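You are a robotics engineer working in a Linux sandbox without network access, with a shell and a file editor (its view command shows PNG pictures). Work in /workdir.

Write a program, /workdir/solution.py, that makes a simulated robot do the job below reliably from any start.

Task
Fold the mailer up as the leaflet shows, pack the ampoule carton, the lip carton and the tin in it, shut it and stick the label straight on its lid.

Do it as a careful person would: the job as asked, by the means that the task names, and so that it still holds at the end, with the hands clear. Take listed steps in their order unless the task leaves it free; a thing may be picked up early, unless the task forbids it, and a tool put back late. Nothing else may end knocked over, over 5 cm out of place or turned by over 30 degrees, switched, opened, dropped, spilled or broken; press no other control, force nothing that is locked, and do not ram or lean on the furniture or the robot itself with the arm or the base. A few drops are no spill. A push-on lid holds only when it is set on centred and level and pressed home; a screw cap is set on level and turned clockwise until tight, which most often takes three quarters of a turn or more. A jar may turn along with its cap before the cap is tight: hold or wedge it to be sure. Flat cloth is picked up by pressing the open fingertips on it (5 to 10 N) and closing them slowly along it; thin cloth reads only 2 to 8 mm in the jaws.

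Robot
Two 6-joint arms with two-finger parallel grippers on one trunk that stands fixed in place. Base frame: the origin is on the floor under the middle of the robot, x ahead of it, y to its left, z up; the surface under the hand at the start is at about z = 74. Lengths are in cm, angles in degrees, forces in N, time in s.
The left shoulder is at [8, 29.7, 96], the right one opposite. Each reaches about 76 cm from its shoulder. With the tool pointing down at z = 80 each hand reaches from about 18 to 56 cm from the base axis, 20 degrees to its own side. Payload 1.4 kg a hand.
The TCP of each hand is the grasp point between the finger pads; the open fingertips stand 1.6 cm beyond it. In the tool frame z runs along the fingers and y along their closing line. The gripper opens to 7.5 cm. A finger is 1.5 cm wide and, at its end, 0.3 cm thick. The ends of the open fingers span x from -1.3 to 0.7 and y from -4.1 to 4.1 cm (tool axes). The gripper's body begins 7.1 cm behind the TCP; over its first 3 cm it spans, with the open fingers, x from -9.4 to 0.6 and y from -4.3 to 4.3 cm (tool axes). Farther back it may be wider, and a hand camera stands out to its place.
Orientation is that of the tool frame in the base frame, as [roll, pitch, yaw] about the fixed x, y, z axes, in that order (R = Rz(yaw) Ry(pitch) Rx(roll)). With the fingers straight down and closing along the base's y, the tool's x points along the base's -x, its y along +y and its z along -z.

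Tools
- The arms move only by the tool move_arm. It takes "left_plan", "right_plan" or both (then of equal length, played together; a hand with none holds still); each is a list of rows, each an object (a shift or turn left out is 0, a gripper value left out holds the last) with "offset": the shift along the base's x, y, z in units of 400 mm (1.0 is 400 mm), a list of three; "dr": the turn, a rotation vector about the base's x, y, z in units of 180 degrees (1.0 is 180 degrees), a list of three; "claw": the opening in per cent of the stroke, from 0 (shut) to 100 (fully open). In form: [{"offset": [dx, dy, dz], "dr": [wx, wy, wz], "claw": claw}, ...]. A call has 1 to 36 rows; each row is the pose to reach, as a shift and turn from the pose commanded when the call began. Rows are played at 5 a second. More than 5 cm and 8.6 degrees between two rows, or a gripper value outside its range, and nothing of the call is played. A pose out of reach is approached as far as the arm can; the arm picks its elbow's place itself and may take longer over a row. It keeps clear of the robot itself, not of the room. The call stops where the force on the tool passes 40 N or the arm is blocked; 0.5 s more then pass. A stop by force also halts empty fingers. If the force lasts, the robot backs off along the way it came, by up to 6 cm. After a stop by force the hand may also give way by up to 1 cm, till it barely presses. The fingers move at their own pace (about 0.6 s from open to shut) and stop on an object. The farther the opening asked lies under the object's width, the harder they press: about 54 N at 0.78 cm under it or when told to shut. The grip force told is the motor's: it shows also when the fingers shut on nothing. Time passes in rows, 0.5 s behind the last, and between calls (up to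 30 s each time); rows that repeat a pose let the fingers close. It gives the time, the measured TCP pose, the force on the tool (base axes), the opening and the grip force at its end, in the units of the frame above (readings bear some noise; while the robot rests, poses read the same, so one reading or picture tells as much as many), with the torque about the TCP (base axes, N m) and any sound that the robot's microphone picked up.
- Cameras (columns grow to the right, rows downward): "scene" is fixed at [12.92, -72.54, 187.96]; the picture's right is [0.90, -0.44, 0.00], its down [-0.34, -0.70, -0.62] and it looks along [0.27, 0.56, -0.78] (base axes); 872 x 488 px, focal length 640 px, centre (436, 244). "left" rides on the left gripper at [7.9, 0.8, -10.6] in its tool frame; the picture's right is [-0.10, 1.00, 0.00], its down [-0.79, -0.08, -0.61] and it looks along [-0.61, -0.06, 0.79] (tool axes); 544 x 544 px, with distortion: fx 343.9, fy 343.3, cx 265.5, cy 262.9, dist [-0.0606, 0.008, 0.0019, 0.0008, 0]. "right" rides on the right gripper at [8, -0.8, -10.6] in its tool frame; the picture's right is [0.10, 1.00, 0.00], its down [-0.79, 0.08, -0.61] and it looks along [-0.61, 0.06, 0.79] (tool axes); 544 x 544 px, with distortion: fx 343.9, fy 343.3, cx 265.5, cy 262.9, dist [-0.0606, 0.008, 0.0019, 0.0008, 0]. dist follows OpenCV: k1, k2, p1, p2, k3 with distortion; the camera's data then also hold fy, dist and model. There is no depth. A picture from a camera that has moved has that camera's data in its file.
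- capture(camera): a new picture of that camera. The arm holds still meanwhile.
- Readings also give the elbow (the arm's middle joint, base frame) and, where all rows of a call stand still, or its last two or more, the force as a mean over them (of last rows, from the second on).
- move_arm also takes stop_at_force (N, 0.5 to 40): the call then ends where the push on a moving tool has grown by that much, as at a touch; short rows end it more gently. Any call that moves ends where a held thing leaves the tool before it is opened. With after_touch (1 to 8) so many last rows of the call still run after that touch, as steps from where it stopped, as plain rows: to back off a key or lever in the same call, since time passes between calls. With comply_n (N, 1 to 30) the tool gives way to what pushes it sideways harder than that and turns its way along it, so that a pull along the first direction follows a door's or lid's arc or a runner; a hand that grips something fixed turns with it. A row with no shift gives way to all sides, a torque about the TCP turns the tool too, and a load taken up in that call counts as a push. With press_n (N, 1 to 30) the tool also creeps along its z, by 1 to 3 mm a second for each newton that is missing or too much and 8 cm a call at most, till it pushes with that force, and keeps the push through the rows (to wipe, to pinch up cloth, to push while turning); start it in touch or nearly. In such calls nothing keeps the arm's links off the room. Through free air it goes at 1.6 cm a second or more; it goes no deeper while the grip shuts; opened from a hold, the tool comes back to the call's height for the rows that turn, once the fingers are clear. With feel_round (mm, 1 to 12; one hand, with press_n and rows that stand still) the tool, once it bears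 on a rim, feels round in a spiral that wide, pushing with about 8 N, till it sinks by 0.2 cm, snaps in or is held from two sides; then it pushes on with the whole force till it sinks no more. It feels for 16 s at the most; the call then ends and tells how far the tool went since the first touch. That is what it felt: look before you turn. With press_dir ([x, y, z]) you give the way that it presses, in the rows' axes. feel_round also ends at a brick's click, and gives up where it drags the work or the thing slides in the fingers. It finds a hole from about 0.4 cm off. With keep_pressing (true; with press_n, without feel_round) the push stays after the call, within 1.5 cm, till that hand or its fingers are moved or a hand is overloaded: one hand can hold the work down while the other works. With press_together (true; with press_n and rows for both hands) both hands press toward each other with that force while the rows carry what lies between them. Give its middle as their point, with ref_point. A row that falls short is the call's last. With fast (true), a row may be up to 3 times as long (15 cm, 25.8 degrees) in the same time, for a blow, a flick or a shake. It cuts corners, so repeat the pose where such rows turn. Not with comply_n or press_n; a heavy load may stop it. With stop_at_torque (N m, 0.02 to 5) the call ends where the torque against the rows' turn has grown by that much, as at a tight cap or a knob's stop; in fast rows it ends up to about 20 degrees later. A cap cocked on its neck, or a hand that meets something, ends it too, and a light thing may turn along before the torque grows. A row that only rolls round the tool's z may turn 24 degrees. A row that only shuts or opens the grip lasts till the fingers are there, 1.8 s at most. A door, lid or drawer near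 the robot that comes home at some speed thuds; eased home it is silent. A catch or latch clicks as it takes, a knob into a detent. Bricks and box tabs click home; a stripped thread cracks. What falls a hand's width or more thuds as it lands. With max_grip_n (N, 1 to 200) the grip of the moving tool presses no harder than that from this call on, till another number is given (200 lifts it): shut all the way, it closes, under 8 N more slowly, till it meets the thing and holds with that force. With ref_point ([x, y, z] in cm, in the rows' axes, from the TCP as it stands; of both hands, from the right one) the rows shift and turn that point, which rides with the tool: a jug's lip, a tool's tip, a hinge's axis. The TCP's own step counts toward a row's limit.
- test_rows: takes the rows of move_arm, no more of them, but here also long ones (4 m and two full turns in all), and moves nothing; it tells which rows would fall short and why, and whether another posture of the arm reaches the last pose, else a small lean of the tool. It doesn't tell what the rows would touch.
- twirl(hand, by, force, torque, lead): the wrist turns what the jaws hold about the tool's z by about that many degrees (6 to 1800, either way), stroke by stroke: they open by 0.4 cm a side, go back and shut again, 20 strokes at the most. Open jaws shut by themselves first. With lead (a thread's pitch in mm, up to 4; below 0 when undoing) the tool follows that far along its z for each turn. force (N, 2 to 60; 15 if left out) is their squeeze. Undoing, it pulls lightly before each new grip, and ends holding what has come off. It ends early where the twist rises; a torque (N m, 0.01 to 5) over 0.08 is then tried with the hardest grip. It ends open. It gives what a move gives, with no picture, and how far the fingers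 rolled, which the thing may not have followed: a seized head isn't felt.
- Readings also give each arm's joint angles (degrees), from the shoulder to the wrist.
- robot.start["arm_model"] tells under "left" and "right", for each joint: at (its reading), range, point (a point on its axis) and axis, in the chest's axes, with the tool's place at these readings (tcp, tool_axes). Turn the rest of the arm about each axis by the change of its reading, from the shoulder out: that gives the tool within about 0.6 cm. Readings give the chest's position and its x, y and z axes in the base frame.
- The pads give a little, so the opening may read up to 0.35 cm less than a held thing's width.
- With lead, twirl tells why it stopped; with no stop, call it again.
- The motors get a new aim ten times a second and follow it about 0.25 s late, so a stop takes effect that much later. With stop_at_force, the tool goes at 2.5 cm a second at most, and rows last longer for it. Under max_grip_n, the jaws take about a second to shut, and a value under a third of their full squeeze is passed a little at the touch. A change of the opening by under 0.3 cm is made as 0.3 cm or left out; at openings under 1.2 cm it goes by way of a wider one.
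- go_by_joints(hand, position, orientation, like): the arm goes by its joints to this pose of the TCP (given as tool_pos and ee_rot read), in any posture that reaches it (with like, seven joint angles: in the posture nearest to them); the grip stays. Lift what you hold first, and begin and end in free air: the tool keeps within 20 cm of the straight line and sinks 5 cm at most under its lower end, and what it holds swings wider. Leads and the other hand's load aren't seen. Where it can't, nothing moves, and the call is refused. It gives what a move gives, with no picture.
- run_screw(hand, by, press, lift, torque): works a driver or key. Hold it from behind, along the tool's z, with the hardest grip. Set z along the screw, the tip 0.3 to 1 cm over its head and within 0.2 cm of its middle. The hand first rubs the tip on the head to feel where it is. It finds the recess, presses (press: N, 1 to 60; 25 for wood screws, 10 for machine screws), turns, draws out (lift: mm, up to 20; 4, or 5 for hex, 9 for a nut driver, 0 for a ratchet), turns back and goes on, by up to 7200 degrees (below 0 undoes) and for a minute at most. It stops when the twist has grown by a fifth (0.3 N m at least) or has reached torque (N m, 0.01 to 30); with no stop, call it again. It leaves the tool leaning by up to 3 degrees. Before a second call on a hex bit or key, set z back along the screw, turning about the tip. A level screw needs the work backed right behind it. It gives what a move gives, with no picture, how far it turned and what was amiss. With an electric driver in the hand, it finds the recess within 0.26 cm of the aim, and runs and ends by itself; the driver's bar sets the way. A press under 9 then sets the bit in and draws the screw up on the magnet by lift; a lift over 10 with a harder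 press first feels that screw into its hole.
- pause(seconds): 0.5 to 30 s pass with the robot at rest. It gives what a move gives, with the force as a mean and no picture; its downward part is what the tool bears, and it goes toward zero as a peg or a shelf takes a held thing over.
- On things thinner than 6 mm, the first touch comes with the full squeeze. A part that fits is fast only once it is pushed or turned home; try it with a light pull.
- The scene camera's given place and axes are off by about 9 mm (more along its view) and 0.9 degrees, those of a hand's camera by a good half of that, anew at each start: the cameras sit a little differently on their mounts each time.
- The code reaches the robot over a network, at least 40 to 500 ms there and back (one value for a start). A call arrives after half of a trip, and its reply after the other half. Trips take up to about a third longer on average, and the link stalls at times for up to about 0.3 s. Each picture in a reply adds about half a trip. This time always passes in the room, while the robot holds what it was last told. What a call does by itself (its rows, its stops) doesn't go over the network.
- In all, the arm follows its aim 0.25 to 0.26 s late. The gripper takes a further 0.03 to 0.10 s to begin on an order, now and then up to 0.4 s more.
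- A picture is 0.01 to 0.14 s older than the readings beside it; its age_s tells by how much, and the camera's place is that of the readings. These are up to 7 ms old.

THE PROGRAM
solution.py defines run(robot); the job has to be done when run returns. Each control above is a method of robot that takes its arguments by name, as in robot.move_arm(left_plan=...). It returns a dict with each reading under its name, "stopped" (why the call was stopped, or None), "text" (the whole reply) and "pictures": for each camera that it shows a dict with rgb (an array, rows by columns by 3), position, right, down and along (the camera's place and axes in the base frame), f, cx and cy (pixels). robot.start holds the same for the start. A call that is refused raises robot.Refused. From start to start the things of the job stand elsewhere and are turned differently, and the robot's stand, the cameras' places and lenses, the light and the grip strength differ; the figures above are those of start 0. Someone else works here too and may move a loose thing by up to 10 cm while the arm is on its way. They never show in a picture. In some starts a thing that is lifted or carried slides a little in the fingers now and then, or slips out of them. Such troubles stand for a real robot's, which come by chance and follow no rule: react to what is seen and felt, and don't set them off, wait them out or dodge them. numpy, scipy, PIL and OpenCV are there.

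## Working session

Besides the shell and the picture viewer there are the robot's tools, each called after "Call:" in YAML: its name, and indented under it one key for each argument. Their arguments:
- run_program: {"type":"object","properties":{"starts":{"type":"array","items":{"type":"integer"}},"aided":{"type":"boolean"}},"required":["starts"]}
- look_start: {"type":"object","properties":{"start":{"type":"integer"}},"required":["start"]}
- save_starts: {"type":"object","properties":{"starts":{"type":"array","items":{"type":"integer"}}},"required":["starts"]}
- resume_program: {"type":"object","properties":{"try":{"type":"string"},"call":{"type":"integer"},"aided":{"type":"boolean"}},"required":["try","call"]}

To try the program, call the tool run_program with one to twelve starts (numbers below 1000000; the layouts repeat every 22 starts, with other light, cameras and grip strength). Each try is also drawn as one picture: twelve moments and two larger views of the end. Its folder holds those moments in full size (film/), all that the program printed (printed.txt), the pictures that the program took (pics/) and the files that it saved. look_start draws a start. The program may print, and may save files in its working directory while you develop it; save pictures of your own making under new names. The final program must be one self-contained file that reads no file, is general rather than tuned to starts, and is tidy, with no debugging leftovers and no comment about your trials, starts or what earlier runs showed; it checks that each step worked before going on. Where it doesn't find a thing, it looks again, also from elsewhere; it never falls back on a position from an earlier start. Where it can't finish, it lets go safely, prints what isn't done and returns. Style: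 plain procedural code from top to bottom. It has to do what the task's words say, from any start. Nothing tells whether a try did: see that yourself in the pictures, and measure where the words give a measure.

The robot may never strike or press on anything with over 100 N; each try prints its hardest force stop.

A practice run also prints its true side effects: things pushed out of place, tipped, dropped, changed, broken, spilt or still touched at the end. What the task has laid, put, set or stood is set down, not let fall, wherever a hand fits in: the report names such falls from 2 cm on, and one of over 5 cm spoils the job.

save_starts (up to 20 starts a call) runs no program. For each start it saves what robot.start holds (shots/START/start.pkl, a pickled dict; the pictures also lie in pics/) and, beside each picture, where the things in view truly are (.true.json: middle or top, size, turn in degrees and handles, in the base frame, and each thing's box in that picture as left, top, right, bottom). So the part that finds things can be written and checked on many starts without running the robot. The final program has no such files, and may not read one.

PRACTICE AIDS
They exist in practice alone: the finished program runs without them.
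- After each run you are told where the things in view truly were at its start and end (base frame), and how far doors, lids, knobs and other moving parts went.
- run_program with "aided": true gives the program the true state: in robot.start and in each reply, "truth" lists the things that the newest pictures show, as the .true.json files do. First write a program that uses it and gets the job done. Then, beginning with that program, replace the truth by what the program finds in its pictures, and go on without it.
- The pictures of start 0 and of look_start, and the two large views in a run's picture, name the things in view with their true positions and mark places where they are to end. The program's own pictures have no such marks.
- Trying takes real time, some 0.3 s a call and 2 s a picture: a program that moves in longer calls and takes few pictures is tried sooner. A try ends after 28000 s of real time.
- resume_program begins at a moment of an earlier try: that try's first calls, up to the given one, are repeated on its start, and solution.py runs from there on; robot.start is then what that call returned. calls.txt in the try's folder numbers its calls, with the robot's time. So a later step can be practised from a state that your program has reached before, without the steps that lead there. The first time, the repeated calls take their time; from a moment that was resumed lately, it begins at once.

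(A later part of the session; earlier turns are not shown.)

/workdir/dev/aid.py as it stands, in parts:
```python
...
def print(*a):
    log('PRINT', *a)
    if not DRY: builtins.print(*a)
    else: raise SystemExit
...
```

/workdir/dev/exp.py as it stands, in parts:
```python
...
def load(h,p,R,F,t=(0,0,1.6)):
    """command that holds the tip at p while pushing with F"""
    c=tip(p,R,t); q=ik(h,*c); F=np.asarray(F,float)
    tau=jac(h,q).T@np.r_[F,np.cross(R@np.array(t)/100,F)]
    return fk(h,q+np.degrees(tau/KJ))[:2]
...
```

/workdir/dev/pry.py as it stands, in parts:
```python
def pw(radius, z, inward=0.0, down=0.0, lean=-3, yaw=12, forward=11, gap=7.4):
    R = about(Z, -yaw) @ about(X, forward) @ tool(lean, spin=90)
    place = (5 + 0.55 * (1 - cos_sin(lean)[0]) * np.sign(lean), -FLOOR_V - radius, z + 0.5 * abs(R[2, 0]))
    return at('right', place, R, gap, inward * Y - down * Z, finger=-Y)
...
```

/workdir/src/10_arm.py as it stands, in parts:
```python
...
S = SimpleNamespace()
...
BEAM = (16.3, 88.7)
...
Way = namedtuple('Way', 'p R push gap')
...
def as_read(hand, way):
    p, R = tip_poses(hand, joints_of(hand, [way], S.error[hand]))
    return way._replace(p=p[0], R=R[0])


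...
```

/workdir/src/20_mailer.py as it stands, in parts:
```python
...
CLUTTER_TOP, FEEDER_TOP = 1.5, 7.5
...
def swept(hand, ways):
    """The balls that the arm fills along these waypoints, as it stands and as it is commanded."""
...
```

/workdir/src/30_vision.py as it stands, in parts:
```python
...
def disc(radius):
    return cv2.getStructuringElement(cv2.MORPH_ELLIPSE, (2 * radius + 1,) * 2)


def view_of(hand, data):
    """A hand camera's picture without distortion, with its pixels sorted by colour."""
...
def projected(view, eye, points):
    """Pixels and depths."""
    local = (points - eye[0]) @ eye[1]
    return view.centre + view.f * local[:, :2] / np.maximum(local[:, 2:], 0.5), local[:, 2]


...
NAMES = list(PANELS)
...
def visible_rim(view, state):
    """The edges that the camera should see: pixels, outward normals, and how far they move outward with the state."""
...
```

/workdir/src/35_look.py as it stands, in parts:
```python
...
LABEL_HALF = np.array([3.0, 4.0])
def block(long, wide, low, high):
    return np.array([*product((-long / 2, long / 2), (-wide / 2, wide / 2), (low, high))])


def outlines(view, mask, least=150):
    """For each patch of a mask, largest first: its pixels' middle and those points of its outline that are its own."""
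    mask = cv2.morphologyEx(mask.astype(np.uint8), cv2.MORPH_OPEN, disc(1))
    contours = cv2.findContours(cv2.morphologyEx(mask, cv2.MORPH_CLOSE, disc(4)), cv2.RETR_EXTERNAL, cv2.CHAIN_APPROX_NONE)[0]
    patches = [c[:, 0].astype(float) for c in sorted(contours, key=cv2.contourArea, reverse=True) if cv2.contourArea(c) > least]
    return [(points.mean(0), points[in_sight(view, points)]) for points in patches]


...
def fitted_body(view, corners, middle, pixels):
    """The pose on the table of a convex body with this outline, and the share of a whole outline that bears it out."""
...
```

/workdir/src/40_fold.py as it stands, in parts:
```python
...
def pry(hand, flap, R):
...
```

View /workdir/v/a.png

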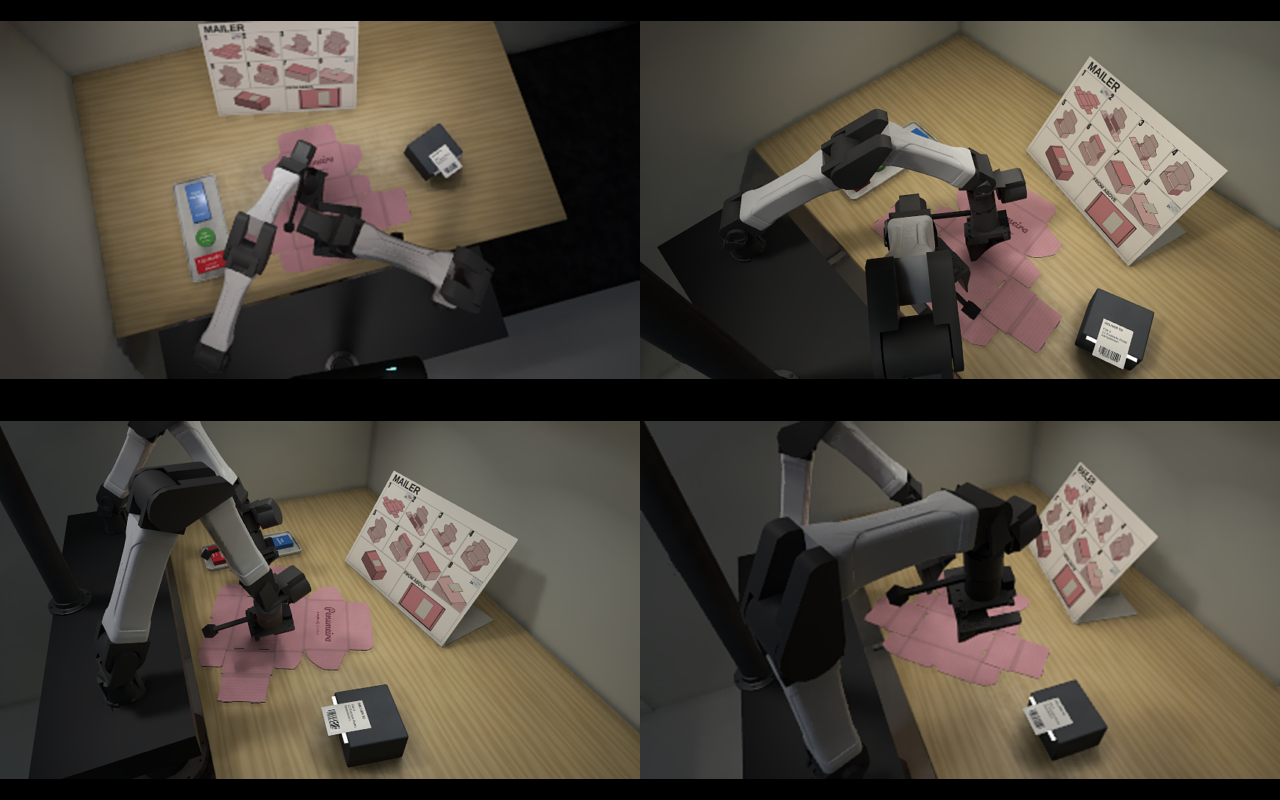

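```bash
cd /workdir; cat > dev/vis.py <<'E'
import glob, pickle, json, sys, time
exec(''.join(open(p).read() for p in sorted(glob.glob('/workdir/src/*.py'))))
from PIL import Image
np.set_printoptions(precision=2, suppress=True, linewidth=200)
def log(*a): print(*a)
def short(n): return ''.join(w[0] if w not in ('wing', 'top') else w[0].upper() for w in n.split())
def load_picture(path):
    d = json.load(open(path[:-4] + '.json')); d['rgb'] = np.array(Image.open(path).convert('RGB')); return d
def load_state(st):
    for k, v in st.items(): setattr(S, k, v if k not in ('aim', 'sent') else {h: Way(*w) for h, w in v.items()})
def load_cp(path):
    n, st, T = pickle.load(open(path, 'rb')); load_state(st); return T
def looks(run):
    d = glob.glob(f'/workdir/runs/{run}')[0]; L = pickle.load(open(d + '/looks.pkl', 'rb'))
    files = sorted(glob.glob(d + '/pics/*.png'), key=lambda f: int(f.split('/')[-1].split('_')[0]))[-len(L):]
    for l, f in zip(L, files):
        assert f.endswith(l['camera'] + '.png'), f
        l['file'] = f
    return L
def open_look(l, state=None):
    load_state(pickle.loads(pickle.dumps(state or l['state']))); S.reply = dict(l['reply'])
    return view_of(l['camera'], load_picture(l['file']))
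def now_state(): return np.r_[np.zeros(6), S.mailer, [S.folds[n] for n in NAMES[1:]]]
def draw(view, state=None, text='', zoom=1, marks=(), edges=True, mask=None):
    im = np.clip(view.rgb[..., ::-1] * 1.3, 0, 255).astype(np.uint8).copy()
    if mask is not None: im[cv2.morphologyEx(np.uint8(mask), cv2.MORPH_GRADIENT, disc(1)) > 0] = (255, 0, 255)
    im = cv2.resize(im, None, fx=zoom, fy=zoom)
    dot = lambda p, r, c: cv2.circle(im, tuple(np.round((p + .5) * zoom - .5).astype(int)), r, c, -1)
    if edges:
        for p in view.edges: dot(p, 0, (0, 255, 255))
    if state is not None:
        for p in visible_rim(view, state)[0]: dot(p, 1, (255, 120, 0))
    if len(marks):
        for p in projected(view, view.eye, np.array(marks))[0]:
            if abs(p).max() < 2000: dot(p, 3, (0, 0, 255))
    im = im[::-1, ::-1].copy()
    cv2.putText(im, text, (4, 22), 0, 0.7, (0, 255, 0), 2)
    return im
def sheet(ims, cols, scale=1.0, out='/workdir/v/a.png'):
    ims = [cv2.resize(i, (int(544 * scale), int(544 * scale * i.shape[0] / i.shape[1])), interpolation=cv2.INTER_AREA) for i in ims]
    h = max(i.shape[0] for i in ims); ims = [np.pad(i, ((0, h - i.shape[0]), (0, 0), (0, 0))) for i in ims]
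    ims += [ims[0] * 0] * (-len(ims) % cols)
    cv2.imwrite(out, np.vstack([np.hstack(ims[k:k + cols]) for k in range(0, len(ims), cols)]))
E
cat > v/t.py <<'E'
exec(open('/workdir/dev/vis.py').read())
ims=[]
for s in (10,12,15):
    L=looks(f'067_start{s}')
    for l in L:
        if l['camera']=='right' and l is not L[3] and l is not L[5]:
            v=open_look(l, L[-1]['state']); T=L[-1]['truth']['label']
            res=[]
            for middle, pixels in outlines(v, v.colours['white'], 600)[:8]:
                if len(pixels)>60:
                    pose, share = fitted_body(v, block(*2 * LABEL_HALF, FEEDER_TOP - 0.01, FEEDER_TOP), middle, pixels); res.append((pose.round(1), round(share,2)))
            print(s,l['call'],T['centre'],T['yaw'],[r for r in res if r[1]>0.1], S.cast['right'])
            ims.append(draw(v,None,f'{s} {l["call"]}',mask=v.colours['white'],edges=False))
sheet(ims,3,0.7)
E
python3 v/t.py; cat > v/t2.py <<'E'
exec(open('/workdir/dev/vis.py').read())
exec(open('/workdir/dev/pry.py').read().split('def fw')[0])
load_cp('/workdir/runs/067_start2/cp_held.pkl')
print(S.error['right'], S.mailer)
for z in (9,5.5,3,1):
    w=pw(8.1,z,0,0,-3,14,8); arm=swept('right',[w]); c=arm.centres
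    d=np.hypot(np.maximum(c[...,0]-BEAM[0],0),np.maximum(c[...,2]-BEAM[1],0))-arm.radii
    print(z,d[:,5:].min(1),d[:,5:].argmin(1)+5,arm.q[1], as_read('right',w).p-w.p)
E
python3 v/t2.py
```

```text
10 4 [41.8, -27.6, 81.5] -81.0 [(array([ 41.8, -27.5,  97.7]), np.float64(0.33))] [-0.    0.01]
10 16 [41.8, -27.6, 81.5] -81.0 [(array([ 42. , -27.4,  97.4]), np.float64(0.36))] [-0.01  0.02]
10 20 [41.8, -27.6, 81.5] -81.0 [(array([ 41.9, -27.9,  99.2]), np.float64(0.26))] [ 0.   -0.01]
12 4 [55.8, -28.7, 81.5] -79.0 [(array([ 55. , -28.5, 102.4]), np.float64(0.36)), (array([ 27. , -25.5,  -0.4]), np.float64(0.23))] [-0.    0.03]
12 16 [55.8, -28.7, 81.5] -79.0 [(array([ 55. , -28.6, 100.7]), np.float64(0.34))] [-0.    0.03]
12 20 [55.8, -28.7, 81.5] -79.0 [(array([ 55.3, -28.8, 101.9]), np.float64(0.53))] [-0.    0.02]
15 4 [41.0, -38.1, 81.5] -79.0 [(array([ 39.2, -38.4, 101.5]), np.float64(0.28))] [0.03 0.01]
15 16 [41.0, -38.1, 81.5] -79.0 [(array([ 39.2, -38.6, 100.9]), np.float64(0.14))] [0.02 0.01]
15 20 [41.0, -38.1, 81.5] -79.0 [(array([ 39.9, -38.5, 100.5]), np.float64(0.36))] [ 0.03 -0.01]
[ 0.04 -0.4   0.29  0.75  0.83 -2.35  0.13  0.17  0.02  0.09 -0.35  0.03] [ 34.15  -6.95 -91.96]
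9 [1.69 1.55] [47 47] [ 54.04  11.72 123.62  44.4   97.49 -17.36] [-0.24  0.37 -0.22]
5.5 [1.58 1.47] [47 47] [ 54.04  16.49 127.18  36.07  97.49 -17.36] [-0.24  0.37 -0.23]
3 [1.58 1.35] [47 35] [ 54.04  20.55 129.06  30.13  97.49 -17.36] [-0.25  0.36 -0.24]
1 [1.31 0.87] [35 35] [ 54.04  24.15 130.16  25.44  97.49 -17.36] [-0.25  0.35 -0.25]
```

View /workdir/v/a.png

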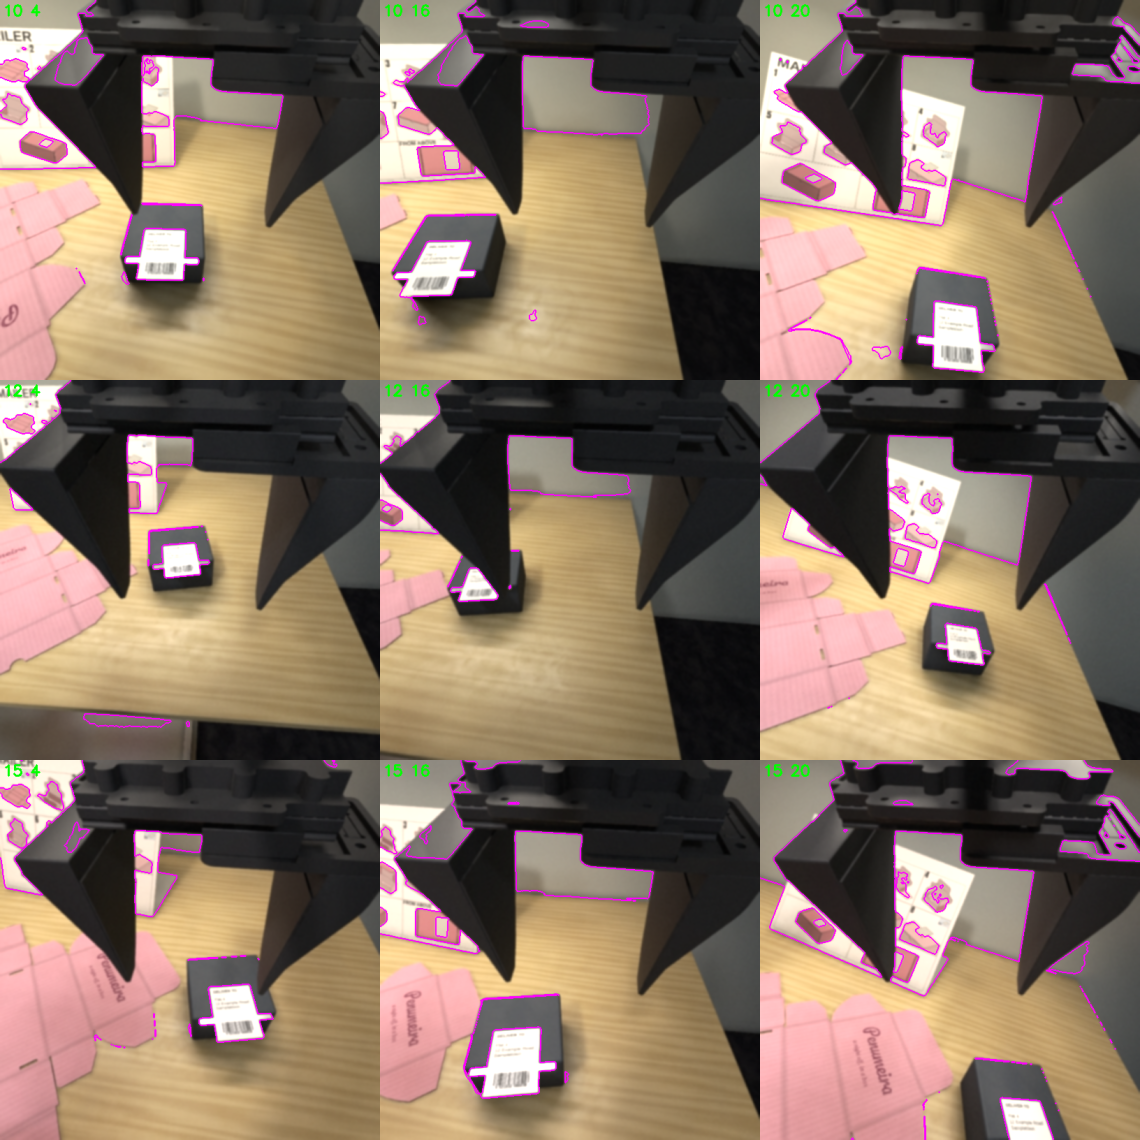

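```bash
cd /workdir && wc -l src/*.py dev/*.py
```

```text
   303 src/10_arm.py
   247 src/20_mailer.py
   250 src/30_vision.py
   230 src/35_look.py
   348 src/40_fold.py
   145 src/45_walls.py
    73 src/50_pack.py
   102 src/55_lid.py
    80 src/60_label.py
    74 src/70_run.py
   144 dev/aid.py
    24 dev/all.py
    34 dev/base.py
     7 dev/box.py
    26 dev/coll.py
    19 dev/coll0.py
    27 dev/e2.py
    56 dev/e3.py
    32 dev/e_lift.py
    74 dev/exp.py
    38 dev/kin.py
    11 dev/lay.py
    12 dev/p1.py
    15 dev/p2.py
    12 dev/p3.py
    15 dev/p4.py
     1 dev/probes.py
    44 dev/pry.py
     9 dev/s1.py
    14 dev/sheet.py
    13 dev/t1.py
     6 dev/t10.py
    24 dev/t11.py
    29 dev/t2.py
    17 dev/t3.py
    21 dev/t4.py
    33 dev/t5.py
    48 dev/t6.py
     8 dev/t7.py
    26 dev/t8.py
    16 dev/t9.py
     6 dev/truthlook.py
    43 dev/vis.py
  2756 total
```

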